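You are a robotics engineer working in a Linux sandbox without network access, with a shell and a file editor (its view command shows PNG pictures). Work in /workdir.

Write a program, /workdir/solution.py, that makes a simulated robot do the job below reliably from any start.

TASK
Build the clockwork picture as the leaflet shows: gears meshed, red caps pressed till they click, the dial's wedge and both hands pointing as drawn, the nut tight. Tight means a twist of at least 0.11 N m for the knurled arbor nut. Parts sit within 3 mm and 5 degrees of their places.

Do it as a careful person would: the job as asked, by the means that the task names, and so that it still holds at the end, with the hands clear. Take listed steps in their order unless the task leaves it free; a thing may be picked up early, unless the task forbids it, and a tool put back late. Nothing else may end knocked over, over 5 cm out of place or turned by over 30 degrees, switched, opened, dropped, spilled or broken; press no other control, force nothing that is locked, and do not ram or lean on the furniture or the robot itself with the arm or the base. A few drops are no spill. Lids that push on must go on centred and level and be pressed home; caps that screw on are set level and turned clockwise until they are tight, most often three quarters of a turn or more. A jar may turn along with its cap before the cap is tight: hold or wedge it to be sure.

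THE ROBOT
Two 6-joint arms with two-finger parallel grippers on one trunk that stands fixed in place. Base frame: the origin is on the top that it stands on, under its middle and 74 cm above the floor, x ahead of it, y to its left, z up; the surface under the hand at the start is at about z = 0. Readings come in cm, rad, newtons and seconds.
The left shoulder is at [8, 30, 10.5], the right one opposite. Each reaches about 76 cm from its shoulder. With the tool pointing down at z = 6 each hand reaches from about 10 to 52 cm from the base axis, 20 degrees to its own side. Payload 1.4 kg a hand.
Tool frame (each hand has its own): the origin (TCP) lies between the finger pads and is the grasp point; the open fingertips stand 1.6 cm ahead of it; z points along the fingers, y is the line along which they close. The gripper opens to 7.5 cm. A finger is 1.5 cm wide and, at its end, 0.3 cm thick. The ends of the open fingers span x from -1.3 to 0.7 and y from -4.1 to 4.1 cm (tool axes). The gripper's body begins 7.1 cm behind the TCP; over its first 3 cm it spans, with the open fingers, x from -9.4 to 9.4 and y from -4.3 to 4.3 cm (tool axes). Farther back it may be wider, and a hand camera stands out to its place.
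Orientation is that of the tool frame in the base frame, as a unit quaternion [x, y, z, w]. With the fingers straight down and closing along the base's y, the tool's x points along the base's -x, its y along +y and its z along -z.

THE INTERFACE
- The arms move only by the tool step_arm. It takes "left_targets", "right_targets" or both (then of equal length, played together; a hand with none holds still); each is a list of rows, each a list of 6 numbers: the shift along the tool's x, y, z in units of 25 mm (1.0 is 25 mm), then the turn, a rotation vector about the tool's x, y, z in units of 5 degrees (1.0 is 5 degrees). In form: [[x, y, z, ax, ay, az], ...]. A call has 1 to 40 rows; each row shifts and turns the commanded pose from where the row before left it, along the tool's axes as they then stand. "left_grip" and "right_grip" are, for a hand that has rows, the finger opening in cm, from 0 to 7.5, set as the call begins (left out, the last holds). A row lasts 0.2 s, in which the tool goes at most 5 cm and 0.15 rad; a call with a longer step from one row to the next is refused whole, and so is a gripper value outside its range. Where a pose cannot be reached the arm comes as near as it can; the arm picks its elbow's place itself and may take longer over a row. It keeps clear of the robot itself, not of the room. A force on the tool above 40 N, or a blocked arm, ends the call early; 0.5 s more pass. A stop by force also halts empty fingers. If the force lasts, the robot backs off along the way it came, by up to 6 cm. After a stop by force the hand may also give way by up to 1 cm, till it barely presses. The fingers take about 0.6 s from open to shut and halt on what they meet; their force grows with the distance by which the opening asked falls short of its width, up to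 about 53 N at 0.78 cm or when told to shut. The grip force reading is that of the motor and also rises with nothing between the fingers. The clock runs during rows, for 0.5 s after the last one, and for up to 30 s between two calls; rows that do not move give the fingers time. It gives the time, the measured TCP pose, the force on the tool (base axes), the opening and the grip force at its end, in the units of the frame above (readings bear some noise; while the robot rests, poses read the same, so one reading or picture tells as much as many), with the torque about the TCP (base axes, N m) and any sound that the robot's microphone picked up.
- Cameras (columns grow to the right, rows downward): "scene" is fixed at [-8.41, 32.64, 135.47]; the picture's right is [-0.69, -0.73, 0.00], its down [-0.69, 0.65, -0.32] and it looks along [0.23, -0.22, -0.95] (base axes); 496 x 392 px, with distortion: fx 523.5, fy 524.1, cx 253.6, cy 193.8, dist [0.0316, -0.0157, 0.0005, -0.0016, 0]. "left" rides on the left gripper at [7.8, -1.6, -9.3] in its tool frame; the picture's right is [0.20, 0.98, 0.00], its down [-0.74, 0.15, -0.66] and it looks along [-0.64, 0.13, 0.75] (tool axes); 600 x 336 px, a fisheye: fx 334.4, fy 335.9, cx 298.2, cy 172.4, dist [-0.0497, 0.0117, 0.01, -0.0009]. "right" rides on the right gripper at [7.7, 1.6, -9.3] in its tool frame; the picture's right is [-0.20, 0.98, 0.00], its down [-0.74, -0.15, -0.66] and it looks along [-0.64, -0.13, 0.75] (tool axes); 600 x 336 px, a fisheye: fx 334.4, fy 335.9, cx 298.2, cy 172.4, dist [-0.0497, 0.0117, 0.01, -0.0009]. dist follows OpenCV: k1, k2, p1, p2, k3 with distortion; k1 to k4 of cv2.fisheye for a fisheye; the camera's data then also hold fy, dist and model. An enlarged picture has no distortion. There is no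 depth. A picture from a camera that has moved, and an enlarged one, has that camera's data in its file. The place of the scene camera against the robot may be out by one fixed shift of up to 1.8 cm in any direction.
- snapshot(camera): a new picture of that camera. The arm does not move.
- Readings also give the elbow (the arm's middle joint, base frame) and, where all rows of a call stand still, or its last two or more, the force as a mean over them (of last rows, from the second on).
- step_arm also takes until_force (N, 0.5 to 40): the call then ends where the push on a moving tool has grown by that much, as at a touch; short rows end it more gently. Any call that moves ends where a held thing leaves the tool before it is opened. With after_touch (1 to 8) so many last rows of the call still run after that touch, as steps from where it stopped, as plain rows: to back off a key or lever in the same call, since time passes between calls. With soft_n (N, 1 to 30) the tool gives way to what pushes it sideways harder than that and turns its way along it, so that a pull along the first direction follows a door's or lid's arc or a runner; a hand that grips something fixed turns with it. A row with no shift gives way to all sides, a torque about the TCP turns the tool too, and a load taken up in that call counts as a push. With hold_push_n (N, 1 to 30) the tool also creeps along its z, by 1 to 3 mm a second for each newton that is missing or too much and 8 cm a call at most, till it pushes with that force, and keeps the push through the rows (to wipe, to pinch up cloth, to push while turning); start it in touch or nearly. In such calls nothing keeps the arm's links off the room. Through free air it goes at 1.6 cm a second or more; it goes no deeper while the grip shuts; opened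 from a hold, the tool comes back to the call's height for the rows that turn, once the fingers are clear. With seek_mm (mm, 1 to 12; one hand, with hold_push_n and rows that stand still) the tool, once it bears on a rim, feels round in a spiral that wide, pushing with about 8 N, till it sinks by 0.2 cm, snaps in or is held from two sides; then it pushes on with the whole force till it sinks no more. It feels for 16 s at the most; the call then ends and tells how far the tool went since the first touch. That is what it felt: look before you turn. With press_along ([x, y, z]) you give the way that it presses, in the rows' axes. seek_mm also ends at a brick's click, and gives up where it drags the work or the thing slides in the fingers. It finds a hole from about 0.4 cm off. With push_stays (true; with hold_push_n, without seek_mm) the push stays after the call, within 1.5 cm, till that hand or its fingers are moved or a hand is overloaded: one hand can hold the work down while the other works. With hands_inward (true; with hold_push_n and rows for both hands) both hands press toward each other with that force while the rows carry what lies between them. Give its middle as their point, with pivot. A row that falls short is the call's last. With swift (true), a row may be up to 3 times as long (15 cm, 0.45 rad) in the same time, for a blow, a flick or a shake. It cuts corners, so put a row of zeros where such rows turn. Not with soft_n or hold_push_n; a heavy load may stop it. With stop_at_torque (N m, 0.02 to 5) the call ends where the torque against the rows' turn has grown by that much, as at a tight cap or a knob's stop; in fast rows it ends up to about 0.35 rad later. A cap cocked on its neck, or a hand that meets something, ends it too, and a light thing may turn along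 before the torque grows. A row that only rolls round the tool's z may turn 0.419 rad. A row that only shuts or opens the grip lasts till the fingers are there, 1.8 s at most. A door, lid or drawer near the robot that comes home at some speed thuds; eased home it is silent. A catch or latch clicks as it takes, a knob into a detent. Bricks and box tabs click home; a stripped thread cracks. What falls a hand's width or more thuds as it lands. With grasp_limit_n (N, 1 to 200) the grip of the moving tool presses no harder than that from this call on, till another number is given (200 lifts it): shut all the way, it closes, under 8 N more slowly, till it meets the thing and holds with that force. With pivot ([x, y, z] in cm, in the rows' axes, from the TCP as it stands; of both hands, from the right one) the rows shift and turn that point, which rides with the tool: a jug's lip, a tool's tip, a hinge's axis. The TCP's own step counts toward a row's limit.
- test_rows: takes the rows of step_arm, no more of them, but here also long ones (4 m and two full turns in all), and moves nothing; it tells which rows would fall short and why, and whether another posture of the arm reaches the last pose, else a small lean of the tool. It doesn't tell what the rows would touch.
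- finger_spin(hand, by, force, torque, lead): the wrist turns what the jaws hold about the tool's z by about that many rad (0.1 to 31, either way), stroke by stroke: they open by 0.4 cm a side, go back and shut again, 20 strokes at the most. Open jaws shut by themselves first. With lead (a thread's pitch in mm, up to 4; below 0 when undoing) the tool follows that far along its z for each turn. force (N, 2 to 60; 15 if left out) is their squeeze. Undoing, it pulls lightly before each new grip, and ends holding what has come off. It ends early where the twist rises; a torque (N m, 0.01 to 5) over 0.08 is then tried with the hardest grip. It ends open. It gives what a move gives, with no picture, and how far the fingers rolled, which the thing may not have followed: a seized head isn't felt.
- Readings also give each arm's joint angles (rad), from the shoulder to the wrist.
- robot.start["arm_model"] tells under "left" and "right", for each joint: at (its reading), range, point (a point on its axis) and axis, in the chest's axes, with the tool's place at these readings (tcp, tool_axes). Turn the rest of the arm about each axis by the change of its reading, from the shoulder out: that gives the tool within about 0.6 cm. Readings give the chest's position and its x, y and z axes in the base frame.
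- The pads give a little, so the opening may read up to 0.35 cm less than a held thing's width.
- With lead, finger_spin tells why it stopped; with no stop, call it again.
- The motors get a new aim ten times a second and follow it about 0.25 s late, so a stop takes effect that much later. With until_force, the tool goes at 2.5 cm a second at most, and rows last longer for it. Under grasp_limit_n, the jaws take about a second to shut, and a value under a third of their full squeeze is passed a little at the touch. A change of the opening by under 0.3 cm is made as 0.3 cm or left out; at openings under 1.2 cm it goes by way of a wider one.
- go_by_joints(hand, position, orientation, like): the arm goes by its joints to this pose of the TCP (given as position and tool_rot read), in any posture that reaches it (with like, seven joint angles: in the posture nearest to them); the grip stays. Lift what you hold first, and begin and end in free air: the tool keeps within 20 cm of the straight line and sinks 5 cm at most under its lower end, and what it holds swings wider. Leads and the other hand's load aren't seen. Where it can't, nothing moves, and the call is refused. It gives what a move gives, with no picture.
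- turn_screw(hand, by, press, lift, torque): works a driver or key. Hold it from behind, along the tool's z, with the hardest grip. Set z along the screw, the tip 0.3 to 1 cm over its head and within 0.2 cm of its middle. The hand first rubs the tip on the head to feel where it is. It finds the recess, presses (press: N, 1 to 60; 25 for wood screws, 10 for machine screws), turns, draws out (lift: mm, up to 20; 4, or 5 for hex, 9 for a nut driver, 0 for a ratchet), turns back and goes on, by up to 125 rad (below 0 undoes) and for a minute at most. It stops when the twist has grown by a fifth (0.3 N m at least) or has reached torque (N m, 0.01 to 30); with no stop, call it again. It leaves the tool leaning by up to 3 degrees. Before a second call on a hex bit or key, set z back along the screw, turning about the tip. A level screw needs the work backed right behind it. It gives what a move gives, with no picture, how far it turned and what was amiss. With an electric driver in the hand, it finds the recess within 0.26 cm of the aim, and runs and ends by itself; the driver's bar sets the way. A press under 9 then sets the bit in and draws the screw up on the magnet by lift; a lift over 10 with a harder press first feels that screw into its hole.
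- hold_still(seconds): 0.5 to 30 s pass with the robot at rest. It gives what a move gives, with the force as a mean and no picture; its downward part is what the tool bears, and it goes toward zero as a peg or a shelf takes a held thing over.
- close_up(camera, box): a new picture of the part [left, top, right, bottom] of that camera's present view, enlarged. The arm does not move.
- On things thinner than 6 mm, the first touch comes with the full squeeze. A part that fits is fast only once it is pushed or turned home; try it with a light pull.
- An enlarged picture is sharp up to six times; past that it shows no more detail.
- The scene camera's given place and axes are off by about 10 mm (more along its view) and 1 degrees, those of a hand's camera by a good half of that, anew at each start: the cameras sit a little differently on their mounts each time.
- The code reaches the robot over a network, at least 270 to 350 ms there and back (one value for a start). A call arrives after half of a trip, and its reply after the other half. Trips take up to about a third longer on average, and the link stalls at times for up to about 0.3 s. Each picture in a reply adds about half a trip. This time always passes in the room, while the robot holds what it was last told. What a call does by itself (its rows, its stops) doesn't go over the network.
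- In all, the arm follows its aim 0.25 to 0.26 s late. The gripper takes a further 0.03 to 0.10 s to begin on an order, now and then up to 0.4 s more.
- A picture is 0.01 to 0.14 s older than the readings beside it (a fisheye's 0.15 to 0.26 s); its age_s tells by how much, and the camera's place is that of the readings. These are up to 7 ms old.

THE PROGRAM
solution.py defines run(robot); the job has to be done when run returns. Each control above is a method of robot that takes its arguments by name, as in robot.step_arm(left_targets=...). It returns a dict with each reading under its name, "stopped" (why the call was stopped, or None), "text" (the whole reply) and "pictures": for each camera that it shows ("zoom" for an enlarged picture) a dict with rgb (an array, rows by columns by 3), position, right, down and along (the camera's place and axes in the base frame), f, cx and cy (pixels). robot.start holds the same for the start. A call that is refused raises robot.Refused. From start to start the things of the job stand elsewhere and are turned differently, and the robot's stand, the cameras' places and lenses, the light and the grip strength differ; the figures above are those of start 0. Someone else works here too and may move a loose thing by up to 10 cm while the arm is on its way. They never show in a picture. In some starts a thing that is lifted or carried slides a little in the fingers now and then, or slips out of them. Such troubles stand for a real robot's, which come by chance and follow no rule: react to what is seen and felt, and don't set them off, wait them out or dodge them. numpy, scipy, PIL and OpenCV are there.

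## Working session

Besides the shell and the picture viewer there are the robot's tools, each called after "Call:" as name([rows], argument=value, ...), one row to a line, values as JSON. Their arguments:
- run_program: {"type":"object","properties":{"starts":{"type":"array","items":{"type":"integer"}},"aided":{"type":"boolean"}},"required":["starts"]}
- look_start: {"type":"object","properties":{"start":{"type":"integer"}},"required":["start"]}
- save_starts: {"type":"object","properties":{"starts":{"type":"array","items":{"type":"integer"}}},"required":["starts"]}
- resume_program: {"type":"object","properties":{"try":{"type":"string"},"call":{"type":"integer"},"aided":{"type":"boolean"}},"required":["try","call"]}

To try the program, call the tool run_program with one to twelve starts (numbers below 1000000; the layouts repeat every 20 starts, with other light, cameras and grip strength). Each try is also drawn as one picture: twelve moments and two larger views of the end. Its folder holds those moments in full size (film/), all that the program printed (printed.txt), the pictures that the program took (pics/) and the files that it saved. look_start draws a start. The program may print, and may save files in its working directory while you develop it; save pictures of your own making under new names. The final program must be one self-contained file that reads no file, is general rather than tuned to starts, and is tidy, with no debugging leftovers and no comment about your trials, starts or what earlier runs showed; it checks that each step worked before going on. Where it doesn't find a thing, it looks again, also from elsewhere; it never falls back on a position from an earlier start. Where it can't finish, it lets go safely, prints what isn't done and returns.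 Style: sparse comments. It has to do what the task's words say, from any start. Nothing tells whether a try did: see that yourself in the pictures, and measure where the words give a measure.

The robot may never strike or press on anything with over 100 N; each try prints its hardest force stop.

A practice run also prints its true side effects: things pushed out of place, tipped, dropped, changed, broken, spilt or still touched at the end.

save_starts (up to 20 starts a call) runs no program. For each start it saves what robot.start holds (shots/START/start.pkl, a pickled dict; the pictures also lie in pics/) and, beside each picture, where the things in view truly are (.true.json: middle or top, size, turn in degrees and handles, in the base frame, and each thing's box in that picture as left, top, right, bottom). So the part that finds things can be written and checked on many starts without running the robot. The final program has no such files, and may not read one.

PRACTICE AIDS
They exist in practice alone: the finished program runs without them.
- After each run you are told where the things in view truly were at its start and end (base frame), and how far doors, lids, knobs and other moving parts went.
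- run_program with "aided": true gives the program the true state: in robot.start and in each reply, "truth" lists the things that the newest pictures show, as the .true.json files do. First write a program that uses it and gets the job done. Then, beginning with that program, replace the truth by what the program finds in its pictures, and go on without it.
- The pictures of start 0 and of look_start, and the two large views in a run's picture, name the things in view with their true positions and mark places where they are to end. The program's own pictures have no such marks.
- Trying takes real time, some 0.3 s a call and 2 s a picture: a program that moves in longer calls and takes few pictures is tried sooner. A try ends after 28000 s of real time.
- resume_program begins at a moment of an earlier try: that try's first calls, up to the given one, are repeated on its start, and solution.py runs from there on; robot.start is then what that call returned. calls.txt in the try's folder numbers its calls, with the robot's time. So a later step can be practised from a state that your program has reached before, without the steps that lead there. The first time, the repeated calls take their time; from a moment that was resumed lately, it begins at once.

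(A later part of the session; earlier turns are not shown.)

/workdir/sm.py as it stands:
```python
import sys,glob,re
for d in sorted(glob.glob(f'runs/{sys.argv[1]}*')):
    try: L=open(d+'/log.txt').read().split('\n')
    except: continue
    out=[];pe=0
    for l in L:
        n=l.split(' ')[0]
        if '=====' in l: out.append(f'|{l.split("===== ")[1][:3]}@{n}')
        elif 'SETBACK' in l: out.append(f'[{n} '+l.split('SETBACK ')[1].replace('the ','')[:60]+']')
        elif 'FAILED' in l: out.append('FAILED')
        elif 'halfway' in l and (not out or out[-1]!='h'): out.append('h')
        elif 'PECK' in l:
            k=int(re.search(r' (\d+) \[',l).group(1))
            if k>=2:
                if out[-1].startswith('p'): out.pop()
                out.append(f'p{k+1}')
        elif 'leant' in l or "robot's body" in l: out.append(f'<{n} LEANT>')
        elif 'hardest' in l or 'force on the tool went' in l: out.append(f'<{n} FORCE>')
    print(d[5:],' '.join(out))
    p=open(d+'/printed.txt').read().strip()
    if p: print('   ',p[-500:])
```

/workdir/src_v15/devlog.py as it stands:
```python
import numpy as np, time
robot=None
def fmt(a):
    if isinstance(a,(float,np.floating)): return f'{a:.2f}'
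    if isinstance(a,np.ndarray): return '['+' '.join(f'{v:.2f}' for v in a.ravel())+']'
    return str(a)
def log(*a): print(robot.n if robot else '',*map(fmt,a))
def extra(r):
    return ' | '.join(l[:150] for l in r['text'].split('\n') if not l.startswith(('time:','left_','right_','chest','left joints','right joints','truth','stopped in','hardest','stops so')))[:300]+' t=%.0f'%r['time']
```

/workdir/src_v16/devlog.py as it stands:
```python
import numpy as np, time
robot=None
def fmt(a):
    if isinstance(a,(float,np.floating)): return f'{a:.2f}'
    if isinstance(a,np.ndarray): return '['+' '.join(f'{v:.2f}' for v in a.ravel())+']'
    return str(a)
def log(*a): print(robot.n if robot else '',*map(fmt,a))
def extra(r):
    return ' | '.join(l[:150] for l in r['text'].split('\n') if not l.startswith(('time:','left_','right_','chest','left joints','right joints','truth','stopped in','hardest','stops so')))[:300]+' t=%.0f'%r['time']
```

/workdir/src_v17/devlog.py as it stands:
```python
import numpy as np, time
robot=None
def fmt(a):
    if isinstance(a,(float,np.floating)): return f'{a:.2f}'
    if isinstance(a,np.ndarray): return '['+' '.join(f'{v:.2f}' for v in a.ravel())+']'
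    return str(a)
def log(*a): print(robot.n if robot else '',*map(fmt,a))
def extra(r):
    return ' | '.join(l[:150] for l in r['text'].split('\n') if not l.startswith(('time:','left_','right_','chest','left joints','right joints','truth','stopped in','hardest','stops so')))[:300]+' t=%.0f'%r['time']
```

Call:
run_program(starts=[8047,8049,8050,8053,8054,8055,8040,8041,8046,8056,8059,8044], aided=true)

```text
start 8047: the program ran to its end; ended at 1103 s after 564 calls; force stops 0; side effects: none; picture: runs/024_start8047/film.png
truly, at the start (base frame, cm): painted slate with axles middle [34.8, 16.2, 2.6], turned -90.0 degrees; brass gear wheel middle [41.0, 52.3, 1.4], turned -176.0 degrees; silver gear wheel middle [21.5, 46.4, 0.8], turned -86.0 degrees; black gear wheel middle [28.4, 56.8, 1.4], turned -111.0 degrees; blue gear wheel middle [29.0, 47.9, 1.4], turned 39.0 degrees; clock dial middle [23.8, -25.9, 0.9], turned -106.0 degrees; black hour hand middle [24.1, -10.4, 0.8], turned 148.0 degrees; blue minute hand middle [45.9, -12.6, 0.5], turned -89.0 degrees; red axle cap middle [35.8, -27.9, 0.9], turned -110.0 degrees; red axle cap middle [40.1, -17.2, 1.3], turned -108.0 degrees; red axle cap middle [43.3, -26.7, 1.3], turned -160.0 degrees; red axle cap middle [23.9, -16.7, 0.7], turned 47.0 degrees; red axle cap middle [36.4, -19.5, 1.3], turned 117.0 degrees; knurled arbor nut middle [26.0, -5.8, 1.2], turned 76.0 degrees; gear wheel board middle [34.5, 44.5, 0.3], turned -90.0 degrees; napkin middle [30.0, -40.3, 2.0], its own corners [[29.1, -31.5, 0.1], [27.7, -38.5, 0.6], [29.0, -50.7, 0.1], [38.1, -34.4, 0.1]], 24% lying open
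truly, at the end (base frame, cm): painted slate with axles middle [34.8, 16.2, 2.6], turned -90.0 degrees; brass gear wheel middle [33.5, 25.1, 2.5], turned 123.0 degrees; silver gear wheel middle [30.6, 20.9, 2.5], turned -143.0 degrees; copper gear wheel middle [33.6, 17.5, 2.5], turned 163.0 degrees; black gear wheel middle [35.1, 13.6, 2.5], turned 140.0 degrees; blue gear wheel middle [32.6, 10.7, 2.5], turned -24.0 degrees; clock dial middle [39.2, 7.0, 2.0], turned -90.0 degrees; black hour hand middle [39.2, 6.3, 2.9], turned -180.0 degrees; blue minute hand middle [39.2, 7.9, 3.8], turned 0.0 degrees; red axle cap middle [32.6, 10.7, 4.0], turned 105.0 degrees; red axle cap middle [35.1, 13.5, 4.0], turned 36.0 degrees; red axle cap middle [30.7, 20.9, 4.0], turned -141.0 degrees; knurled arbor nut middle [39.2, 7.0, 4.9], turned 130.0 degrees; napkin middle [30.0, -40.3, 2.0], its own corners [[29.1, -31.5, 0.1], [27.7, -38.5, 0.6], [29.0, -50.7, 0.1], [38.1, -34.4, 0.1]], 24% lying open; gear wheel board middle [34.5, 44.5, 0.3], turned -90.0 degrees; clock parts board middle [34.8, -14.5, 0.3], turned -89.0 degrees

start 8049: the program ran to its end; ended at 1028 s after 537 calls; force stops 0; side effects: none; picture: runs/024_start8049/film.png
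truly, at the start (base frame, cm): painted slate with axles middle [31.5, 6.5, 2.6], turned -175.0 degrees; brass gear wheel middle [41.1, 41.4, 1.4], turned -123.0 degrees; silver gear wheel middle [29.3, 34.0, 1.4], turned -90.0 degrees; copper gear wheel middle [35.6, 26.1, 1.4], turned 167.0 degrees; black gear wheel middle [29.0, 46.5, 1.4], turned -47.0 degrees; blue gear wheel middle [12.6, 40.6, 0.8], turned -3.0 degrees; clock dial middle [30.3, -17.2, 1.1], turned 81.0 degrees; black hour hand middle [36.2, -27.9, 1.1], turned -35.0 degrees; blue minute hand middle [42.9, -27.0, 1.1], turned -119.0 degrees; red axle cap middle [39.1, -22.7, 1.3], turned -131.0 degrees; red axle cap middle [36.9, -10.8, 0.7], turned 175.0 degrees; red axle cap middle [35.7, -37.8, 1.3], turned 144.0 degrees; red axle cap middle [44.6, -12.8, 1.0], turned 172.0 degrees; red axle cap middle [40.8, -15.1, 1.3], turned -20.0 degrees; knurled arbor nut middle [30.9, -30.8, 1.2], turned 69.0 degrees; gear wheel board middle [34.5, 34.5, 0.3], turned -90.0 degrees
truly, at the end (base frame, cm): painted slate with axles middle [31.5, 6.5, 2.6], turned -175.0 degrees; brass gear wheel middle [40.3, 8.5, 2.5], turned -175.0 degrees; silver gear wheel middle [35.9, 11.0, 2.5], turned -139.0 degrees; copper gear wheel middle [32.6, 7.8, 2.5], turned 138.0 degrees; black gear wheel middle [28.9, 6.0, 2.5], turned -121.0 degrees; blue gear wheel middle [25.8, 8.2, 2.5], turned -138.0 degrees; clock dial middle [22.7, 1.3, 2.0], turned -175.0 degrees; black hour hand middle [22.0, 1.3, 2.9], turned 95.0 degrees; blue minute hand middle [23.6, 1.4, 3.8], turned -84.0 degrees; red axle cap middle [28.8, 6.0, 4.0], turned 6.0 degrees; red axle cap middle [40.3, 8.5, 4.0], turned -50.0 degrees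; red axle cap middle [25.8, 8.3, 4.0], turned -4.0 degrees; red axle cap middle [32.7, 7.8, 4.0], turned -132.0 degrees; red axle cap middle [35.9, 11.0, 4.0], turned 105.0 degrees; knurled arbor nut middle [22.7, 1.3, 4.9], turned 99.0 degrees; gear wheel board middle [34.5, 34.5, 0.3], turned -90.0 degrees

start 8050: the program ran to its end; ended at 9164 s after 3130 calls; force stops 0; side effects: none; picture: runs/024_start8050/film.png
truly, at the start (base frame, cm): painted slate with axles middle [31.4, 12.8, 2.6], turned 6.0 degrees; brass gear wheel middle [39.2, 47.3, 1.4], turned -92.0 degrees; silver gear wheel middle [30.3, 39.4, 1.4], turned -48.0 degrees; copper gear wheel middle [39.2, 30.2, 1.4], turned -92.0 degrees; black gear wheel middle [41.1, 39.6, 1.4], turned -9.0 degrees; blue gear wheel middle [13.1, 43.9, 0.8], turned -87.0 degrees; clock dial middle [36.2, -11.2, 1.1], turned 99.0 degrees; black hour hand middle [28.0, -15.7, 1.1], turned 110.0 degrees; blue minute hand middle [26.3, -6.9, 1.0], turned 178.0 degrees; red axle cap middle [29.8, -27.8, 1.3], turned -172.0 degrees; red axle cap middle [47.1, -18.7, 0.8], turned -63.0 degrees; red axle cap middle [23.7, -15.8, 0.7], turned -72.0 degrees; red axle cap middle [25.6, -12.0, 1.3], turned 154.0 degrees; red axle cap middle [25.5, -28.0, 1.3], turned 130.0 degrees; knurled arbor nut middle [32.0, -32.5, 1.0], turned 157.0 degrees; gear wheel board middle [34.6, 40.0, 0.3], turned -92.0 degrees
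truly, at the end (base frame, cm): painted slate with axles middle [31.5, 12.8, 2.6], turned 6.0 degrees; brass gear wheel middle [22.6, 10.7, 2.5], turned -175.0 degrees; silver gear wheel middle [27.1, 8.2, 2.5], turned -108.0 degrees; copper gear wheel middle [30.3, 11.5, 2.5], turned -122.0 degrees; black gear wheel middle [34.1, 13.3, 2.5], turned -51.0 degrees; blue gear wheel middle [37.1, 11.0, 2.5], turned -123.0 degrees; clock dial middle [40.2, 18.1, 2.1], turned 0.0 degrees; black hour hand middle [40.9, 18.0, 2.9], turned -90.0 degrees; blue minute hand middle [39.3, 18.1, 3.8], turned 90.0 degrees; red axle cap middle [30.3, 11.5, 4.0], turned 91.0 degrees; red axle cap middle [37.1, 11.1, 4.0], turned -130.0 degrees; red axle cap middle [27.1, 8.2, 4.0], turned 108.0 degrees; red axle cap middle [22.6, 10.7, 4.0], turned 112.0 degrees; red axle cap middle [34.1, 13.3, 4.0], turned -101.0 degrees; knurled arbor nut middle [40.2, 18.1, 4.9], turned -22.0 degrees; napkin middle [29.9, -45.3, 2.0], its own corners [[29.0, -36.3, 0.1], [27.7, -43.5, 0.6], [29.0, -55.7, 0.1], [38.1, -39.4, 0.1]], 24% lying open

start 8053: the program ran to its end; ended at 1484 s after 830 calls; force stops 0; side effects: none; picture: runs/024_start8053/film.png
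truly, at the start (base frame, cm): painted slate with axles middle [32.2, 1.7, 2.6], turned -17.0 degrees; brass gear wheel middle [40.4, 45.5, 1.4], turned -3.0 degrees; silver gear wheel middle [30.8, 43.2, 1.4], turned 180.0 degrees; copper gear wheel middle [26.3, 32.9, 1.4], turned -102.0 degrees; black gear wheel middle [39.4, 33.5, 1.4], turned 100.0 degrees; blue gear wheel middle [22.3, 41.2, 0.8], turned 164.0 degrees; clock dial middle [28.3, -22.6, 1.1], turned -87.0 degrees; black hour hand middle [33.0, -35.1, 1.1], turned 141.0 degrees; blue minute hand middle [37.2, -17.2, 1.1], turned -150.0 degrees; red axle cap middle [23.9, -31.5, 0.7], turned 6.0 degrees; red axle cap middle [34.1, -23.9, 1.3], turned 42.0 degrees; red axle cap middle [45.2, -23.3, 0.7], turned 65.0 degrees; red axle cap middle [39.6, -34.7, 1.3], turned 12.0 degrees; red axle cap middle [25.0, -36.5, 1.3], turned 11.0 degrees; knurled arbor nut middle [30.3, -15.3, 1.2], turned -109.0 degrees; gear wheel board middle [34.5, 34.5, 0.3], turned -90.0 degrees
truly, at the end (base frame, cm): painted slate with axles middle [32.1, 1.8, 2.6], turned -17.0 degrees; brass gear wheel middle [23.1, 3.3, 2.5], turned -66.0 degrees; silver gear wheel middle [26.3, -0.8, 2.5], turned 109.0 degrees; copper gear wheel middle [30.4, 1.0, 2.5], turned -144.0 degrees; black gear wheel middle [34.7, 1.2, 2.5], turned 70.0 degrees; blue gear wheel middle [36.6, -2.0, 2.5], turned 96.0 degrees; clock dial middle [42.1, 3.2, 2.0], turned -17.0 degrees; black hour hand middle [42.8, 3.0, 2.9], turned -107.0 degrees; blue minute hand middle [41.2, 3.5, 3.8], turned 73.0 degrees; knurled arbor nut middle [42.1, 3.2, 4.9], turned 70.0 degrees; gear wheel board middle [34.5, 34.5, 0.3], turned -90.0 degrees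; napkin middle [30.0, -50.3, 2.0], its own corners [[29.1, -41.5, 0.1], [27.7, -48.5, 0.6], [29.0, -60.7, 0.1], [38.1, -44.4, 0.1]], 24% lying open; clock parts board middle [34.5, -24.5, 0.3], turned -90.0 degrees; rumpled yellow t-shirt middle [29.0, 62.4, 2.8], its own corners (two of the hem, then the upper outer ends) [[22.7, 64.2, 0.2], [25.6, 55.5, 0.2], [28.6, 52.8, 0.1], [24.6, 70.6, 0.1]], the middle of its top edge [38.9, 60.3, 0.2], 20% lying open; red ribbon reel middle [62.5, -40.0, 1.2], turned -90.0 degrees; clockwork leaflet middle [61.6, 13.1, 13.3], turned -95.0 degrees

start 8054: the program ran to its end; ended at 1262 s after 632 calls; force stops 0; side effects: none; picture: runs/024_start8054/film.png
truly, at the start (base frame, cm): painted slate with axles middle [35.0, 16.3, 2.6], turned -92.0 degrees; brass gear wheel middle [39.1, 54.9, 1.4], turned 71.0 degrees; silver gear wheel middle [12.6, 44.3, 0.8], turned 85.0 degrees; copper gear wheel middle [39.3, 37.0, 1.4], turned -90.0 degrees; black gear wheel middle [41.8, 44.3, 1.4], turned 115.0 degrees; blue gear wheel middle [28.9, 48.1, 1.4], turned 5.0 degrees; clock dial middle [38.5, -6.5, 1.1], turned 180.0 degrees; black hour hand middle [32.8, -13.4, 1.1], turned 72.0 degrees; blue minute hand middle [40.8, -17.9, 1.1], turned -90.0 degrees; red axle cap middle [28.1, -24.1, 1.3], turned 128.0 degrees; red axle cap middle [27.0, -18.9, 1.3], turned -8.0 degrees; red axle cap middle [28.1, 0.5, 0.7], turned -94.0 degrees; red axle cap middle [45.4, -6.7, 0.7], turned 129.0 degrees; red axle cap middle [43.0, -12.6, 1.3], turned 56.0 degrees; knurled arbor nut middle [44.8, -23.6, 0.9], turned -99.0 degrees; napkin middle [30.0, -40.3, 2.0], its own corners [[29.1, -31.5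, 0.1], [27.7, -38.5, 0.6], [29.0, -50.7, 0.1], [38.1, -34.4, 0.1]], 24% lying open
truly, at the end (base frame, cm): painted slate with axles middle [34.9, 16.3, 2.6], turned -92.0 degrees; brass gear wheel middle [34.0, 25.3, 2.5], turned -43.0 degrees; silver gear wheel middle [30.9, 21.1, 2.5], turned 64.0 degrees; copper gear wheel middle [33.8, 17.6, 2.5], turned -117.0 degrees; black gear wheel middle [35.1, 13.6, 2.5], turned -8.0 degrees; blue gear wheel middle [32.5, 10.9, 2.5], turned -73.0 degrees; clock dial middle [39.0, 7.0, 2.0], turned -92.0 degrees; black hour hand middle [39.0, 6.2, 2.9], turned 178.0 degrees; blue minute hand middle [39.0, 7.9, 3.8], turned -2.0 degrees; red axle cap middle [35.1, 13.6, 4.0], turned -139.0 degrees; red axle cap middle [33.7, 17.6, 4.0], turned 95.0 degrees; red axle cap middle [32.5, 10.9, 4.0], turned 82.0 degrees; red axle cap middle [34.0, 25.3, 4.0], turned 165.0 degrees; red axle cap middle [30.9, 21.2, 4.0], turned 112.0 degrees; knurled arbor nut middle [39.0, 7.0, 4.9], turned 49.0 degrees; napkin middle [30.0, -40.3, 2.0], its own corners [[29.1, -31.5, 0.1], [27.7, -38.5, 0.6], [29.0, -50.7, 0.1], [38.1, -34.4, 0.1]], 24% lying open

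start 8055: the program ran to its end; ended at 1120 s after 598 calls; force stops 0; side effects: none; picture: runs/024_start8055/film.png
truly, at the start (base frame, cm): painted slate with axles middle [35.3, 6.7, 2.6], turned -89.0 degrees; brass gear wheel middle [42.8, 46.0, 1.4], turned 92.0 degrees; silver gear wheel middle [24.6, 34.5, 1.3], turned 175.0 degrees; copper gear wheel middle [43.7, 33.4, 1.4], turned -12.0 degrees; black gear wheel middle [31.6, 25.9, 1.4], turned -89.0 degrees; blue gear wheel middle [16.4, 42.3, 0.8], turned -12.0 degrees; clock dial middle [36.3, -12.9, 1.1], turned -86.0 degrees; black hour hand middle [23.5, -29.3, 0.5], turned 38.0 degrees; blue minute hand middle [28.2, -22.0, 1.1], turned -23.0 degrees; red axle cap middle [33.1, -32.1, 1.3], turned 74.0 degrees; red axle cap middle [43.6, -20.5, 1.3], turned -158.0 degrees; red axle cap middle [29.0, -34.5, 1.3], turned 155.0 degrees; red axle cap middle [25.7, -12.4, 1.3], turned -72.0 degrees; red axle cap middle [31.8, -20.5, 1.3], turned 92.0 degrees; knurled arbor nut middle [33.0, -26.1, 1.2], turned 17.0 degrees; gear wheel board middle [34.5, 34.5, 0.3], turned -90.0 degrees
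truly, at the end (base frame, cm): painted slate with axles middle [35.3, 6.7, 2.6], turned -89.0 degrees; brass gear wheel middle [33.9, 15.7, 2.5], turned -23.0 degrees; silver gear wheel middle [31.1, 11.4, 2.5], turned -173.0 degrees; copper gear wheel middle [34.1, 8.0, 2.5], turned -137.0 degrees; black gear wheel middle [35.6, 4.1, 2.5], turned -146.0 degrees; blue gear wheel middle [33.1, 1.1, 2.5], turned -49.0 degrees; clock dial middle [39.7, -2.4, 2.0], turned -89.0 degrees; black hour hand middle [39.7, -3.1, 2.9], turned -179.0 degrees; blue minute hand middle [39.7, -1.5, 3.8], turned 1.0 degrees; red axle cap middle [35.6, 4.0, 4.0], turned -57.0 degrees; red axle cap middle [34.0, 8.0, 4.0], turned -74.0 degrees; red axle cap middle [33.1, 1.2, 4.0], turned -139.0 degrees; red axle cap middle [33.9, 15.7, 4.0], turned 75.0 degrees; red axle cap middle [31.0, 11.4, 4.0], turned 81.0 degrees; knurled arbor nut middle [39.8, -2.4, 4.9], turned -55.0 degrees; gear wheel board middle [34.5, 34.5, 0.3], turned -90.0 degrees

start 8040: the program ran to its end; ended at 1022 s after 539 calls; force stops 0; side effects: none; picture: runs/024_start8040/film.png
truly, at the start (base frame, cm): painted slate with axles middle [29.1, 0.2, 2.6], turned -87.0 degrees; brass gear wheel middle [40.3, 30.7, 1.2], turned 85.0 degrees; silver gear wheel middle [17.0, 32.1, 0.8], turned 179.0 degrees; copper gear wheel middle [40.1, 40.7, 1.2], turned -28.0 degrees; black gear wheel middle [24.3, 24.3, 1.4], turned -26.0 degrees; blue gear wheel middle [24.3, 37.0, 1.4], turned -90.0 degrees; clock dial middle [30.1, -18.4, 1.1], turned 172.0 degrees; black hour hand middle [28.3, -41.8, 1.1], turned 130.0 degrees; blue minute hand middle [38.7, -38.8, 1.4],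 turned 103.0 degrees; red axle cap middle [20.7, -32.8, 1.3], turned 103.0 degrees; red axle cap middle [17.2, -41.9, 0.7], turned 66.0 degrees; red axle cap middle [40.2, -32.0, 0.7], turned -179.0 degrees; red axle cap middle [27.9, -29.1, 1.3], turned -169.0 degrees; red axle cap middle [36.9, -26.7, 1.3], turned 95.0 degrees; knurled arbor nut middle [39.9, -18.7, 0.7], turned -147.0 degrees; gear wheel board middle [29.5, 29.5, 0.3], turned -90.0 degrees
truly, at the end (base frame, cm): painted slate with axles middle [29.1, 0.2, 2.6], turned -87.0 degrees; brass gear wheel middle [27.4, 9.1, 2.5], turned 44.0 degrees; silver gear wheel middle [24.7, 4.8, 2.5], turned -172.0 degrees; copper gear wheel middle [27.8, 1.5, 2.5], turned -174.0 degrees; black gear wheel middle [29.5, -2.4, 2.5], turned -73.0 degrees; blue gear wheel middle [27.1, -5.3, 2.5], turned 123.0 degrees; clock dial middle [33.9, -8.8, 2.0], turned -87.0 degrees; black hour hand middle [34.0, -9.5, 2.9], turned -177.0 degrees; blue minute hand middle [33.9, -7.8, 3.8], turned 2.0 degrees; red axle cap middle [27.8, 1.5, 4.0], turned 109.0 degrees; red axle cap middle [27.1, -5.3, 4.0], turned 79.0 degrees; red axle cap middle [29.5, -2.4, 4.0], turned 147.0 degrees; red axle cap middle [24.7, 4.8, 4.0], turned -47.0 degrees; red axle cap middle [27.4, 9.2, 4.0], turned -67.0 degrees; knurled arbor nut middle [33.9, -8.7, 4.9], turned 149.0 degrees; clock parts board middle [29.5, -29.4, 0.3], turned -90.0 degrees

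start 8041: the program ran to its end; ended at 1019 s after 553 calls; force stops 0; side effects: none; picture: runs/024_start8041/film.png
truly, at the start (base frame, cm): painted slate with axles middle [26.1, 14.4, 2.6], turned 170.0 degrees; brass gear wheel middle [38.0, 48.3, 1.4], turned -104.0 degrees; silver gear wheel middle [25.6, 41.7, 1.4], turned 5.0 degrees; copper gear wheel middle [25.1, 30.4, 1.4], turned -105.0 degrees; black gear wheel middle [39.5, 35.3, 1.3], turned -111.0 degrees; blue gear wheel middle [16.6, 48.2, 0.8], turned -116.0 degrees; clock dial middle [34.0, -6.7, 1.0], turned 98.0 degrees; black hour hand middle [33.4, -26.2, 1.1], turned -91.0 degrees; blue minute hand middle [28.0, -19.0, 1.1], turned 64.0 degrees; red axle cap middle [27.8, -8.6, 1.3], turned -136.0 degrees; red axle cap middle [18.7, -23.1, 0.7], turned 84.0 degrees; red axle cap middle [20.4, -7.3, 1.3], turned 90.0 degrees; red axle cap middle [29.0, -27.9, 1.3], turned -68.0 degrees; red axle cap middle [18.7, -30.7, 0.7], turned 150.0 degrees; knurled arbor nut middle [38.3, -22.8, 1.2], turned 88.0 degrees; gear wheel board middle [29.5, 39.5, 0.3], turned -90.0 degrees
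truly, at the end (base frame, cm): painted slate with axles middle [26.1, 14.4, 2.6], turned 170.0 degrees; brass gear wheel middle [35.2, 14.1, 2.5], turned -173.0 degrees; silver gear wheel middle [31.6, 17.7, 2.5], turned -64.0 degrees; copper gear wheel middle [27.6, 15.4, 2.5], turned 163.0 degrees; black gear wheel middle [23.4, 14.6, 2.5], turned -29.0 degrees; blue gear wheel middle [21.1, 17.7, 2.5], turned 137.0 degrees; clock dial middle [16.3, 11.7, 2.0], turned 170.0 degrees; black hour hand middle [15.7, 11.8, 2.9], turned 80.0 degrees; blue minute hand middle [17.3, 11.6, 3.8], turned -100.0 degrees; red axle cap middle [35.2, 14.0, 4.0], turned -148.0 degrees; red axle cap middle [27.6, 15.4, 4.0], turned -159.0 degrees; red axle cap middle [31.6, 17.7, 4.0], turned 102.0 degrees; red axle cap middle [21.1, 17.6, 4.0], turned 128.0 degrees; red axle cap middle [23.5, 14.6, 4.0], turned -161.0 degrees; knurled arbor nut middle [16.3, 11.7, 4.9], turned 10.0 degrees; napkin middle [25.0, -45.3, 2.0], its own corners [[24.1, -36.5, 0.1], [22.7, -43.5, 0.6], [24.0, -55.7, 0.1], [33.1, -39.4, 0.1]], 24% lying open

start 8046: the program ran to its end; ended at 1018 s after 509 calls; force stops 0; side effects: none; picture: runs/024_start8046/film.png
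truly, at the start (base frame, cm): painted slate with axles middle [21.5, 5.0, 2.6], turned 2.0 degrees; brass gear wheel middle [34.6, 47.0, 1.3], turned 29.0 degrees; silver gear wheel middle [20.6, 35.6, 1.4], turned -81.0 degrees; copper gear wheel middle [28.1, 34.4, 1.4], turned -105.0 degrees; black gear wheel middle [19.9, 22.8, 1.3], turned -4.0 degrees; blue gear wheel middle [21.8, 43.3, 1.4], turned 158.0 degrees; clock dial middle [28.2, -20.4, 1.1], turned 104.0 degrees; black hour hand middle [19.5, -29.2, 1.1], turned -76.0 degrees; blue minute hand middle [21.4, -12.1, 1.1], turned -75.0 degrees; red axle cap middle [20.0, -18.4, 1.3], turned 102.0 degrees; red axle cap middle [33.4, -33.8, 1.3], turned 126.0 degrees; red axle cap middle [13.1, -20.3, 0.7], turned -81.0 degrees; red axle cap middle [34.6, -23.9, 1.3], turned -170.0 degrees; red axle cap middle [25.0, -27.8, 1.3], turned 172.0 degrees; knurled arbor nut middle [17.5, -33.6, 1.2], turned 143.0 degrees; clockwork leaflet middle [48.6, -7.1, 13.3], turned -91.0 degrees
truly, at the end (base frame, cm): painted slate with axles middle [21.5, 5.0, 2.6], turned 2.0 degrees; brass gear wheel middle [12.6, 3.4, 2.5], turned -129.0 degrees; silver gear wheel middle [16.9, 0.7, 2.5], turned -110.0 degrees; copper gear wheel middle [20.2, 3.8, 2.5], turned 174.0 degrees; black gear wheel middle [24.2, 5.3, 2.5], turned 90.0 degrees; blue gear wheel middle [27.1, 2.9, 2.5], turned 43.0 degrees; clock dial middle [30.6, 9.7, 2.0], turned 2.0 degrees; black hour hand middle [31.3, 9.7, 2.9], turned -88.0 degrees; blue minute hand middle [29.6, 9.7, 3.8], turned 92.0 degrees; red axle cap middle [12.6, 3.4, 4.0], turned 66.0 degrees; red axle cap middle [24.2, 5.3, 4.0], turned -95.0 degrees; red axle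 cap middle [27.1, 2.9, 4.0], turned -40.0 degrees; red axle cap middle [20.2, 3.7, 4.0], turned 170.0 degrees; red axle cap middle [16.9, 0.7, 4.0], turned -99.0 degrees; knurled arbor nut middle [30.5, 9.7, 4.9], turned 11.0 degrees; gear wheel board middle [25.7, 36.9, 0.3], turned -81.0 degrees

start 8056: the program ran to its end; ended at 1017 s after 522 calls; force stops 0; side effects: none; picture: runs/024_start8056/film.png
truly, at the start (base frame, cm): painted slate with axles middle [29.5, 0.0, 2.6], turned -90.0 degrees; brass gear wheel middle [35.9, 30.4, 1.4], turned 157.0 degrees; silver gear wheel middle [15.8, 31.4, 0.8], turned -144.0 degrees; copper gear wheel middle [38.3, 19.1, 1.4], turned -161.0 degrees; black gear wheel middle [27.8, 22.3, 1.4], turned -104.0 degrees; blue gear wheel middle [24.3, 37.0, 1.4], turned -90.0 degrees; clock dial middle [33.6, -25.3, 1.1], turned -79.0 degrees; black hour hand middle [28.7, -40.2, 1.1], turned 140.0 degrees; blue minute hand middle [21.4, -38.1, 1.1], turned 23.0 degrees; red axle cap middle [29.4, -16.1, 0.7], turned -165.0 degrees; red axle cap middle [36.4, -16.6, 1.0], turned -170.0 degrees; red axle cap middle [26.1, -23.2, 1.3], turned 50.0 degrees; red axle cap middle [41.8, -38.4, 0.7], turned 106.0 degrees; red axle cap middle [23.7, -32.9, 1.3], turned 118.0 degrees; knurled arbor nut middle [28.4, -34.2, 1.2], turned 115.0 degrees; clock parts board middle [30.2, -29.6, 0.3], turned -93.0 degrees
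truly, at the end (base frame, cm): painted slate with axles middle [29.5, 0.0, 2.6], turned -90.0 degrees; brass gear wheel middle [28.3, 9.0, 2.5], turned 41.0 degrees; silver gear wheel middle [25.4, 4.8, 2.5], turned 67.0 degrees; copper gear wheel middle [28.3, 1.4, 2.5], turned -119.0 degrees; black gear wheel middle [29.8, -2.6, 2.5], turned -144.0 degrees; blue gear wheel middle [27.2, -5.5, 2.5], turned -124.0 degrees; clock dial middle [33.8, -9.2, 2.0], turned -90.0 degrees; black hour hand middle [33.8, -9.9, 2.9], turned 180.0 degrees; blue minute hand middle [33.8, -8.2, 3.8], turned 0.0 degrees; red axle cap middle [28.3, 9.0, 4.0], turned -126.0 degrees; red axle cap middle [28.3, 1.3, 4.0], turned -64.0 degrees; red axle cap middle [25.4, 4.8, 4.0], turned 56.0 degrees; red axle cap middle [27.2, -5.4, 4.0], turned 126.0 degrees; red axle cap middle [29.7, -2.6, 4.0], turned 124.0 degrees; knurled arbor nut middle [33.8, -9.2, 4.9], turned 160.0 degrees; clock parts board middle [30.2, -29.6, 0.3], turned -93.0 degrees

start 8059: the program ran to its end; ended at 1019 s after 535 calls; force stops 0; side effects: none; picture: runs/024_start8059/film.png
truly, at the start (base frame, cm): painted slate with axles middle [26.1, 4.7, 2.6], turned 3.0 degrees; brass gear wheel middle [37.8, 46.7, 1.4], turned 57.0 degrees; silver gear wheel middle [25.0, 40.4, 1.4], turned 93.0 degrees; copper gear wheel middle [36.6, 29.2, 1.4], turned -65.0 degrees; black gear wheel middle [28.4, 34.4, 1.4], turned 21.0 degrees; blue gear wheel middle [12.9, 46.4, 0.8], turned -133.0 degrees; clock dial middle [37.7, -9.9, 1.1], turned -148.0 degrees; black hour hand middle [19.0, -29.4, 0.7], turned 138.0 degrees; blue minute hand middle [38.7, -29.3, 1.1], turned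 175.0 degrees; red axle cap middle [27.6, -19.2, 1.3], turned 144.0 degrees; red axle cap middle [41.8, -24.2, 0.7], turned -124.0 degrees; red axle cap middle [34.1, -30.3, 1.3], turned 82.0 degrees; red axle cap middle [28.6, -28.9, 1.3], turned 10.0 degrees; red axle cap middle [20.4, -19.8, 1.3], turned -78.0 degrees; knurled arbor nut middle [25.1, -9.0, 1.2], turned -164.0 degrees; gear wheel board middle [29.5, 39.5, 0.3], turned -90.0 degrees
truly, at the end (base frame, cm): painted slate with axles middle [26.1, 4.7, 2.6], turned 3.0 degrees; brass gear wheel middle [17.1, 3.0, 2.5], turned -79.0 degrees; silver gear wheel middle [21.5, 0.2, 2.5], turned 9.0 degrees; copper gear wheel middle [24.8, 3.4, 2.5], turned -124.0 degrees; black gear wheel middle [28.7, 5.0, 2.5], turned 17.0 degrees; blue gear wheel middle [31.6, 2.6, 2.5], turned 164.0 degrees; clock dial middle [35.1, 9.4, 2.0], turned 3.0 degrees; black hour hand middle [35.7, 9.5, 2.9], turned -87.0 degrees; blue minute hand middle [34.1, 9.4, 3.8], turned 93.0 degrees; red axle cap middle [21.5, 0.3, 4.0], turned -137.0 degrees; red axle cap middle [31.7, 2.6, 4.0], turned -13.0 degrees; red axle cap middle [28.7, 5.0, 4.0], turned 59.0 degrees; red axle cap middle [24.8, 3.4, 4.0], turned 126.0 degrees; red axle cap middle [17.2, 3.0, 4.0], turned 34.0 degrees; knurled arbor nut middle [35.0, 9.4, 4.9], turned 164.0 degrees; gear wheel board middle [29.5, 39.5, 0.3], turned -90.0 degrees

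start 8044: the program ran to its end; ended at 1175 s after 594 calls; force stops 0; side effects: none; picture: runs/024_start8044/film.png
truly, at the start (base frame, cm): painted slate with axles middle [29.6, 10.4, 2.6], turned -97.0 degrees; brass gear wheel middle [35.3, 44.9, 1.4], turned 29.0 degrees; silver gear wheel middle [16.4, 45.7, 0.8], turned 64.0 degrees; copper gear wheel middle [29.1, 31.5, 1.4], turned -104.0 degrees; black gear wheel middle [37.8, 35.4, 1.4], turned 180.0 degrees; blue gear wheel middle [25.8, 40.6, 1.4], turned 4.0 degrees; clock dial middle [38.7, -30.9, 0.9], turned 27.0 degrees; black hour hand middle [26.7, -22.2, 1.1], turned -1.0 degrees; blue minute hand middle [19.0, -20.3, 1.1], turned 170.0 degrees; red axle cap middle [25.6, -29.6, 1.3], turned -102.0 degrees; red axle cap middle [28.0, -8.3, 1.3], turned 126.0 degrees; red axle cap middle [19.2, -33.8, 0.7], turned -21.0 degrees; red axle cap middle [16.8, -10.3, 0.7], turned -84.0 degrees; red axle cap middle [30.8, -18.0, 1.3], turned -17.0 degrees; knurled arbor nut middle [37.6, -10.3, 1.2], turned -158.0 degrees; gear wheel board middle [29.5, 39.5, 0.3], turned -90.0 degrees
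truly, at the end (base frame, cm): painted slate with axles middle [24.3, 10.3, 2.6], turned -98.0 degrees; brass gear wheel middle [24.4, 19.4, 2.5], turned -82.0 degrees; silver gear wheel middle [20.9, 15.7, 2.5], turned -61.0 degrees; copper gear wheel middle [23.3, 11.8, 2.5], turned -147.0 degrees; black gear wheel middle [24.1, 7.7, 2.5], turned 26.0 degrees; blue gear wheel middle [21.2, 5.2, 2.5], turned -82.0 degrees; clock dial middle [27.2, 0.6, 2.0], turned -98.0 degrees; black hour hand middle [27.1, -0.2, 2.9], turned 172.0 degrees; blue minute hand middle [27.4, 1.5, 3.8], turned -8.0 degrees; red axle cap middle [23.3, 11.8, 4.0], turned -65.0 degrees; red axle cap middle [24.4, 19.4, 4.0], turned -102.0 degrees; red axle cap middle [21.2, 5.2, 4.0], turned 175.0 degrees; red axle cap middle [24.1, 7.7, 4.0], turned -72.0 degrees; red axle cap middle [20.9, 15.7, 4.0], turned 0.0 degrees; knurled arbor nut middle [27.2, 0.6, 4.9], turned 129.0 degrees; gear wheel board middle [29.5, 39.5, 0.3], turned -90.0 degrees
```

```bash
cd /workdir && python sm.py 024 | cut -c1-1500; ls -la --time-style=full-iso runs/024_*/log.txt
```

```text
024_start8040 |bra@56 |sil@78 h p3 |cop@128 |bla@152 |blu@173 |cap@197 |cap@221 |cap@241 |cap@267 |cap@288 h |dia@342 |hou@363 |min@389 h |nut@425
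024_start8041 |bra@53 |sil@84 |cop@105 |bla@126 p4 |blu@156 |cap@177 |cap@197 |cap@217 h |cap@258 h [268 cap left fingers ] h |cap@305 h |dia@367 |hou@388 |min@410 |nut@431
024_start8044 |bra@59 |sil@81 |cop@102 |bla@123 |blu@147 |cap@168 |cap@188 h |cap@226 |cap@250 h |cap@300 p5 [331 cap does not go on ] h |dia@404 [411 fingers do not get round dial ] |hou@433 |min@455 |nut@479
024_start8046 |bra@57 |sil@79 |cop@100 p3 |bla@127 |blu@148 p4 |cap@178 |cap@199 |cap@219 |cap@239 |cap@259 h |dia@321 |hou@346 |min@370 |nut@396
024_start8047 |bra@61 [71 brass gear left fingers ] |sil@95 |cop@116 |bla@138 |blu@159 |cap@183 h |cap@226 |cap@246 h |cap@286 h |cap@326 |dia@347 h |hou@387 |min@411 h |nut@453
024_start8049 |bra@54 |sil@79 [86 silver gear is not where it was ] p3 |cop@115 |bla@139 |blu@163 h |cap@199 |cap@219 h |cap@262 h |cap@302 |cap@329 |dia@352 |hou@373 |min@395 |nut@422
024_start8050 |bra@53 |sil@75 p4 |cop@108 |bla@132 [141 black gear left fingers ] |blu@165 |cap@189 |cap@213 |cap@234 p3 |cap@268 h |cap@308 h |dia@363 |hou@385 h |min@423 |nut@446 h [456 nut left fingers ] [622 nut does not come tight ] [761 nut does not come tight ] [905 nut does not come tight ] [1044 nut does not come tight ] [1183 nut does not come tight ] [1322 nut does not come tight ] [1459 nut does not come tight ] [1602 nut does not come tight ] [1742 nut does not come tight ] [1880 nut does not come tight ] [2018 nut does not come tight ] [2156 nut does not come tight ] [2295 nut does not come tight ] [2432 nut does not come tight ] [2573 nut does not come tight ] [2713 nut does not come tight ] [2852 nut does not come tight ] [2991 nut does not come tight ] [3129 nut does not come tight ] FAILED
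024_start8053 |bra@54 |sil@79 |cop@103 [112 copper gear left fingers ] |bla@138 |blu@159 p3 |cap@189 |cap@210 |cap@231 |cap@252 |cap@272 h |dia@317 h |hou@357 h |min@395 h |nut@434 h
024_start8054 |bra@55 |sil@77 p3 |cop@104 |bla@128 p4 |blu@158 |cap@183 h |cap@223 h |cap@260 h |cap@297 h |cap@337 h |dia@392 |hou@414 h |min@457 h |nut@495 h
024_start8055 |bra@53 p3 |sil@81 |cop@105 |bla@129 |blu@155 |cap@176 |cap@196 h |cap@233 |cap@254 |cap@279 |dia@302 |hou@323 [329 fingers do not get round hour hand ] [335 fingers do not get round hour hand ] |min@363 |nut@385
024_start8056 |bra@57 |sil@79 h |cop@116 |bla@137 |blu@161 |cap@185 |cap@213 |cap@236 [246 fingers do not get round cap ] |cap@266 |cap@289 h |dia@339 |hou@360 |min@384 |nut@405
024_start8059 |bra@54 |sil@79 |cop@100 |bla@127 p3 |blu@154 |cap@181 |cap@202 |cap@225 h |cap@261 |cap@284 h |dia@322 |hou@344 h |min@382 h |nut@420
-rw-r--r-- 1 agent agent  51044 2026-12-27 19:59:21.234970116 +0000 runs/024_start8040/log.txt
-rw-r--r-- 1 agent agent  53936 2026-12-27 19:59:15.278970383 +0000 runs/024_start8041/log.txt
-rw-r--r-- 1 agent agent  58405 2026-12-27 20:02:33.874961464 +0000 runs/024_start8044/log.txt
-rw-r--r-- 1 agent agent  48562 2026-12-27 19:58:15.746973057 +0000 runs/024_start8046/log.txt
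-rw-r--r-- 1 agent agent  54336 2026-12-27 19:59:46.051560816 +0000 runs/024_start8047/log.txt
-rw-r--r-- 1 agent agent  51945 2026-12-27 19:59:53.414968671 +0000 runs/024_start8049/log.txt
-rw-r--r-- 1 agent agent 257928 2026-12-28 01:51:29.619243754 +0000 runs/024_start8050/log.txt
-rw-r--r-- 1 agent agent  73809 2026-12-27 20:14:03.754930483 +0000 runs/024_start8053/log.txt
-rw-r--r-- 1 agent agent  62007 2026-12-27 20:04:07.658957253 +0000 runs/024_start8054/log.txt
-rw-r--r-- 1 agent agent  56038 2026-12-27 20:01:11.686965155 +0000 runs/024_start8055/log.txt
-rw-r--r-- 1 agent agent  49941 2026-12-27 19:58:10.014973314 +0000 runs/024_start8056/log.txt
-rw-r--r-- 1 agent agent  51062 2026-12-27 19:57:54.774973999 +0000 runs/024_start8059/log.txt
```

```bash
cd /workdir && awk '$1>=446 && $1<=560' runs/024_start8050/log.txt | grep -v "   step" | cut -c1-200 | head -120
```

```text
446 on slate minute hand 0.72 132.06 [9.14 4.27 1.72] [-0.03 0.05 -0.08] [-0.48 -0.07 0.13]
446 ===== nut
446 choose nut [(98, 'r', False), (1259, 'r', True)]
449 look nut 0.85 125.95 [32.46 -33.06 0.81] [-0.16 -0.38 -0.11] 35.67
449 choose nut [(95, 'r', False), (1258, 'r', True)]
451 look nut 0.85 126.01 [32.52 -32.97 0.75] [0.06 0.08 -0.06] 35.54
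452 grasp miss [0.08 0.03 -0.05] 0.11
455 load nut 0.85 101.65 [0.22 0.01 2.17] d [-0.01 0.01 -0.03] [-0.05 -0.06 0.06] axis [-19.47 -0.07]
455 halfway 19.87 1966 1.76 [29.56 1.20 2.11 0.00 -0.00 -0.35]
456 SETBACK the nut left the fingers 
459 scan nut [26.74 -11.80 1.20] 0.58 56.83 [27.32 -11.92 0.16] 0.67
459 choose nut [(88, 'l', False), (19, 'l', True), (72, 'r', False), (1213, 'r', True)]
462 look nut 0.70 104.13 [27.24 -11.94 1.49] [-0.09 -0.03 0.73] 1.13
462 choose nut [(91, 'l', False), (20, 'l', True), (81, 'r', False), (1222, 'r', True)]
464 look nut 0.68 100.73 [27.14 -12.02 1.52] [-0.10 -0.08 0.03] 1.21
465 grasp miss [-0.04 0.05 -0.20] 0.17
468 unmoved 0.20 0.21 0.66 78.72 0.08 10.10
468 load nut 0.66 78.72 [-0.06 -0.00 1.95] d [-0.10 -0.00 -0.18] [0.04 0.21 -0.01] axis [-0.22 0.04]
470 sight 0.89 241.86 0.05
470 surprise 0.29
470 learn left [0.01 0.02 0.03] [-0.26 -0.04 -0.05] -> [0.00 0.02 0.03] [-0.23 -0.03 -0.04] [1.13 -0.19 -0.03 -2.31 1.32 -2.12] [32.13 12.60] 5.55
471 load nut 0.65 77.66 [-0.05 -0.00 1.94] d [0.00 -0.00 -0.01] [0.06 -0.03 -0.29] axis [-0.19 0.11]
471 off [-0.06 0.05 2.38] [0.37 0.01 -0.00]
473 sight 0.88 227.23 0.03
474 unmoved 0.08 3.96 0.66 78.08 0.45 53.00
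474 load nut 0.66 78.08 [-0.14 -0.00 1.94] d [-0.08 0.00 0.00] [-0.00 -0.03 -3.96] axis [-0.15 0.12]
474 off [-0.04 0.06 1.38] [0.38 -0.04 3.96]
476 sight 0.89 226.94 0.09
477 load nut 0.64 71.83 [-0.14 -0.01 1.94] d [0.00 -0.00 -0.00] [0.01 0.02 -0.24] axis [-0.17 0.13]
477 off [-0.08 -0.08 1.48] [-0.07 0.01 0.89]
479 sight 0.87 210.82 0.03
480 load nut 0.67 75.87 [-0.13 -0.01 1.93] d [0.00 -0.00 -0.01] [0.08 0.02 -0.03] axis [-0.19 0.21]
480 off [0.10 0.03 0.31] [-0.02 0.10 -0.05]
480 PECK nut 0 [0.10 0.03 0.31] snap
483 stroke 0.24 left 90.69 -134.31
485 sight 0.85 300.74 0.15
485 surprise 0.40
485 learn left [-0.09 0.01 0.07] [0.07 0.17 0.02] -> [-0.07 0.01 0.07] [0.07 0.15 0.02] [1.12 -0.21 -0.03 -2.28 1.32 -2.14] [32.14 12.61] 5.53
487 sight 0.85 267.89 0.03
488 on slate nut 0.75 97.40 [9.21 4.27 2.39] [-0.07 0.01 0.08] [0.12 -0.54 0.12]
492 roll 4.01 4.01 miss [0.03 0.06 0.11] [-1.16 -0.82 5.11] snap
495 sight 0.77 162.02 0.09
496 on slate nut 0.73 94.33 [9.25 4.27 2.41] [0.04 0.05 0.06] [0.06 -0.19 -6.52]
499 roll 3.56 3.56 miss [0.12 0.06 0.11] [0.90 -1.10 5.30] snap
502 sight 0.80 164.77 0.05
503 on slate nut 0.74 97.47 [9.27 4.29 2.37] [0.01 -0.07 -0.01] [-0.17 0.07 -0.04]
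506 roll 3.67 3.66 miss [-0.09 -0.05 0.06] [0.20 -2.60 5.70] snap
509 sight 0.78 149.90 0.03
510 on slate nut 0.74 94.27 [9.24 4.29 2.40] [-0.03 0.04 0.01] [0.15 -0.08 7.57]
513 roll 3.80 3.79 miss [-0.08 -0.06 0.08] [-1.10 -1.30 4.20] snap
516 sight 0.79 153.10 0.03
517 on slate nut 0.73 85.79 [9.22 4.29 2.41] [0.02 -0.02 0.01] [-0.14 0.10 -7.31]
520 roll 3.55 3.54 miss [-0.02 0.06 0.07] [0.00 -2.10 6.00] snap
523 sight 0.77 149.55 0.02
524 on slate nut 0.74 95.75 [9.26 4.28 2.39] [-0.07 0.00 -0.01] [0.12 0.02 -0.22]
527 roll 3.67 3.66 miss [0.02 0.02 0.03] [1.50 -1.30 3.20] snap
530 sight 0.79 155.62 0.06
531 on slate nut 0.73 95.44 [9.26 4.29 2.40] [0.05 0.04 0.00] [-0.09 -0.05 9.77]
534 roll 3.84 3.84 miss [-0.18 -0.02 0.05] [0.70 -0.30 3.40] snap
537 sight 0.78 155.88 0.06
538 on slate nut 0.70 90.17 [9.23 4.27 2.40] [-0.03 -0.03 0.00] [0.02 0.08 -5.84]
541 roll 3.57 3.57 miss [-0.04 -0.06 0.10] [1.00 -1.70 4.50] snap
544 sight 0.79 155.63 0.03
545 on slate nut 0.74 96.11 [9.27 4.28 2.38] [-0.01 0.07 -0.03] [0.19 -0.13 0.03]
548 roll 3.67 3.67 miss [-0.07 -0.01 0.07] [-2.30 0.60 1.90] snap
551 sight 0.80 157.76 0.04
552 on slate nut 0.74 94.80 [9.23 4.29 2.38] [0.02 -0.03 -0.02] [-0.12 0.11 12.69]
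556 roll 3.89 3.88 miss [-0.10 -0.02 0.08] [0.55 -0.75 3.32] snap
559 sight 0.79 156.43 0.05
560 on slate nut 0.75 92.04 [9.22 4.31 2.39] [-0.03 -0.00 0.01] [0.20 -0.05 -6.61]
```

```bash
cd /workdir && awk '$1>=500 && $1<=545' runs/024_start8050/log.txt | grep "   step" | cut -c1-260 | head -50
```

```text
500    step left 4 [41.04 17.91 5.96] F [0.06 -0.28 1.16] 3.97   t=872
501    step left 36 [40.91 17.85 6.20] F [1.20 -0.10 0.30] 3.97   t=880
504    step left 3 [40.93 17.81 5.96] F [0.00 -0.90 0.00] 3.97   t=882
505    step left 4 [40.96 17.86 5.95] F [-0.28 0.17 0.63] 2.24   t=884
506    step left 37 [40.94 17.81 5.97] F [0.20 -2.60 5.70] 2.24   t=892
507    step left 4 [40.93 17.84 5.89] F [0.00 -0.51 1.33] 4.03   t=894
508    step left 36 [41.09 17.91 6.18] F [-1.50 0.00 -0.90] 4.03   t=902
511    step left 4 [40.89 17.85 5.89] F [1.30 0.30 0.10] 4.03   t=905
512    step left 4 [40.97 17.88 5.92] F [-0.58 0.01 0.07] 2.21   t=907
513    step left 37 [40.92 17.78 5.95] F [-1.10 -1.30 4.20] 2.21   t=915
514    step left 4 [40.96 17.70 5.90] F [0.32 -0.26 0.85] 4.03   t=917
515    step left 36 [41.09 17.87 6.19] F [0.70 -1.00 -0.30] 4.03   t=925
518    step left 4 [40.99 17.88 6.01] F [0.90 -0.50 -0.50] 4.03   t=927
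519    step left 4 [41.00 17.91 5.99] F [-0.93 0.22 1.42] 2.37   t=929
520    step left 37 [40.97 17.84 6.02] F [0.00 -2.10 6.00] 2.37   t=937
521    step left 4 [40.97 17.81 5.94] F [0.03 -0.11 1.13] 3.97   t=939
522    step left 36 [41.04 17.81 6.21] F [0.90 -0.40 0.50] 3.97   t=947
525    step left 3 [40.96 17.85 5.87] F [0.50 -0.30 0.40] 3.97   t=950
526    step left 4 [41.01 17.85 5.88] F [0.31 -0.17 0.25] 2.27   t=952
527    step left 37 [40.99 17.84 5.86] F [1.50 -1.30 3.20] 2.27   t=960
528    step left 4 [40.97 17.80 5.86] F [0.70 -0.43 0.62] 4.06   t=962
529    step left 36 [41.06 17.87 6.28] F [1.80 -0.90 -0.10] 4.06   t=970
532    step left 4 [40.99 17.83 5.87] F [1.70 -0.40 -0.50] 4.06   t=972
533    step left 4 [40.98 17.80 5.87] F [0.25 0.46 -0.07] 2.24   t=974
534    step left 37 [40.88 17.77 5.88] F [0.70 -0.30 3.40] 2.24   t=982
535    step left 4 [40.93 17.76 5.88] F [0.95 -0.71 0.74] 4.03   t=984
536    step left 36 [41.15 17.85 6.22] F [1.90 -0.10 0.60] 4.03   t=992
539    step left 3 [41.05 17.84 6.04] F [0.00 -0.50 0.00] 4.03   t=995
540    step left 4 [41.04 17.84 6.05] F [-0.22 0.12 1.64] 2.37   t=996
541    step left 37 [40.98 17.85 6.11] F [1.00 -1.70 4.50] 2.37   t=1005
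542    step left 4 [40.92 17.85 5.99] F [0.41 -0.39 1.19] 3.97   t=1006
543    step left 36 [41.05 17.97 6.26] F [1.50 -0.30 0.30] 3.97   t=1014
```

```bash
cd /workdir && python pics.py 3 0.8 024_start8050:451,459,462,464,468,488; cat pics.py o_rep.py
```

```text
import sys; sys.path[:0]=['/workdir','/workdir/src']
from tape import *
from mont import mont
ims=[];cache={}
for a in sys.argv[3:]:
    run,ns=a.split(':')
    if run not in cache: cache={run:read(run)}
    for n in ns.split(','):
        r=unpack(cache[run][int(n)][2]); im=r['pictures']['zoom']['rgb'][...,::-1].copy()
        cv2.putText(im,run+':'+n,(5,20),0,.6,(0,0,255),2); ims.append(im)
mont(ims,int(sys.argv[1]),'v/a.png',float(sys.argv[2]))
import sys,io; src=sys.argv[1]; sys.path[:0]=['/workdir',src]
from tape import *
import devlog, job
run,hi=sys.argv[2],int(sys.argv[3])
mode=int(run.split('start')[-1])//1000; K=job.KINDS
only={1:K[:5],2:[job.CAP],3:K[6:],4:[job.NUT]}.get(mode,K); job.STEPS=[s for s in job.STEPS if s[0] in only]
robot=Replay(run,hi); devlog.robot=robot
try: job.run(robot)
except Done as e: print(e)
```

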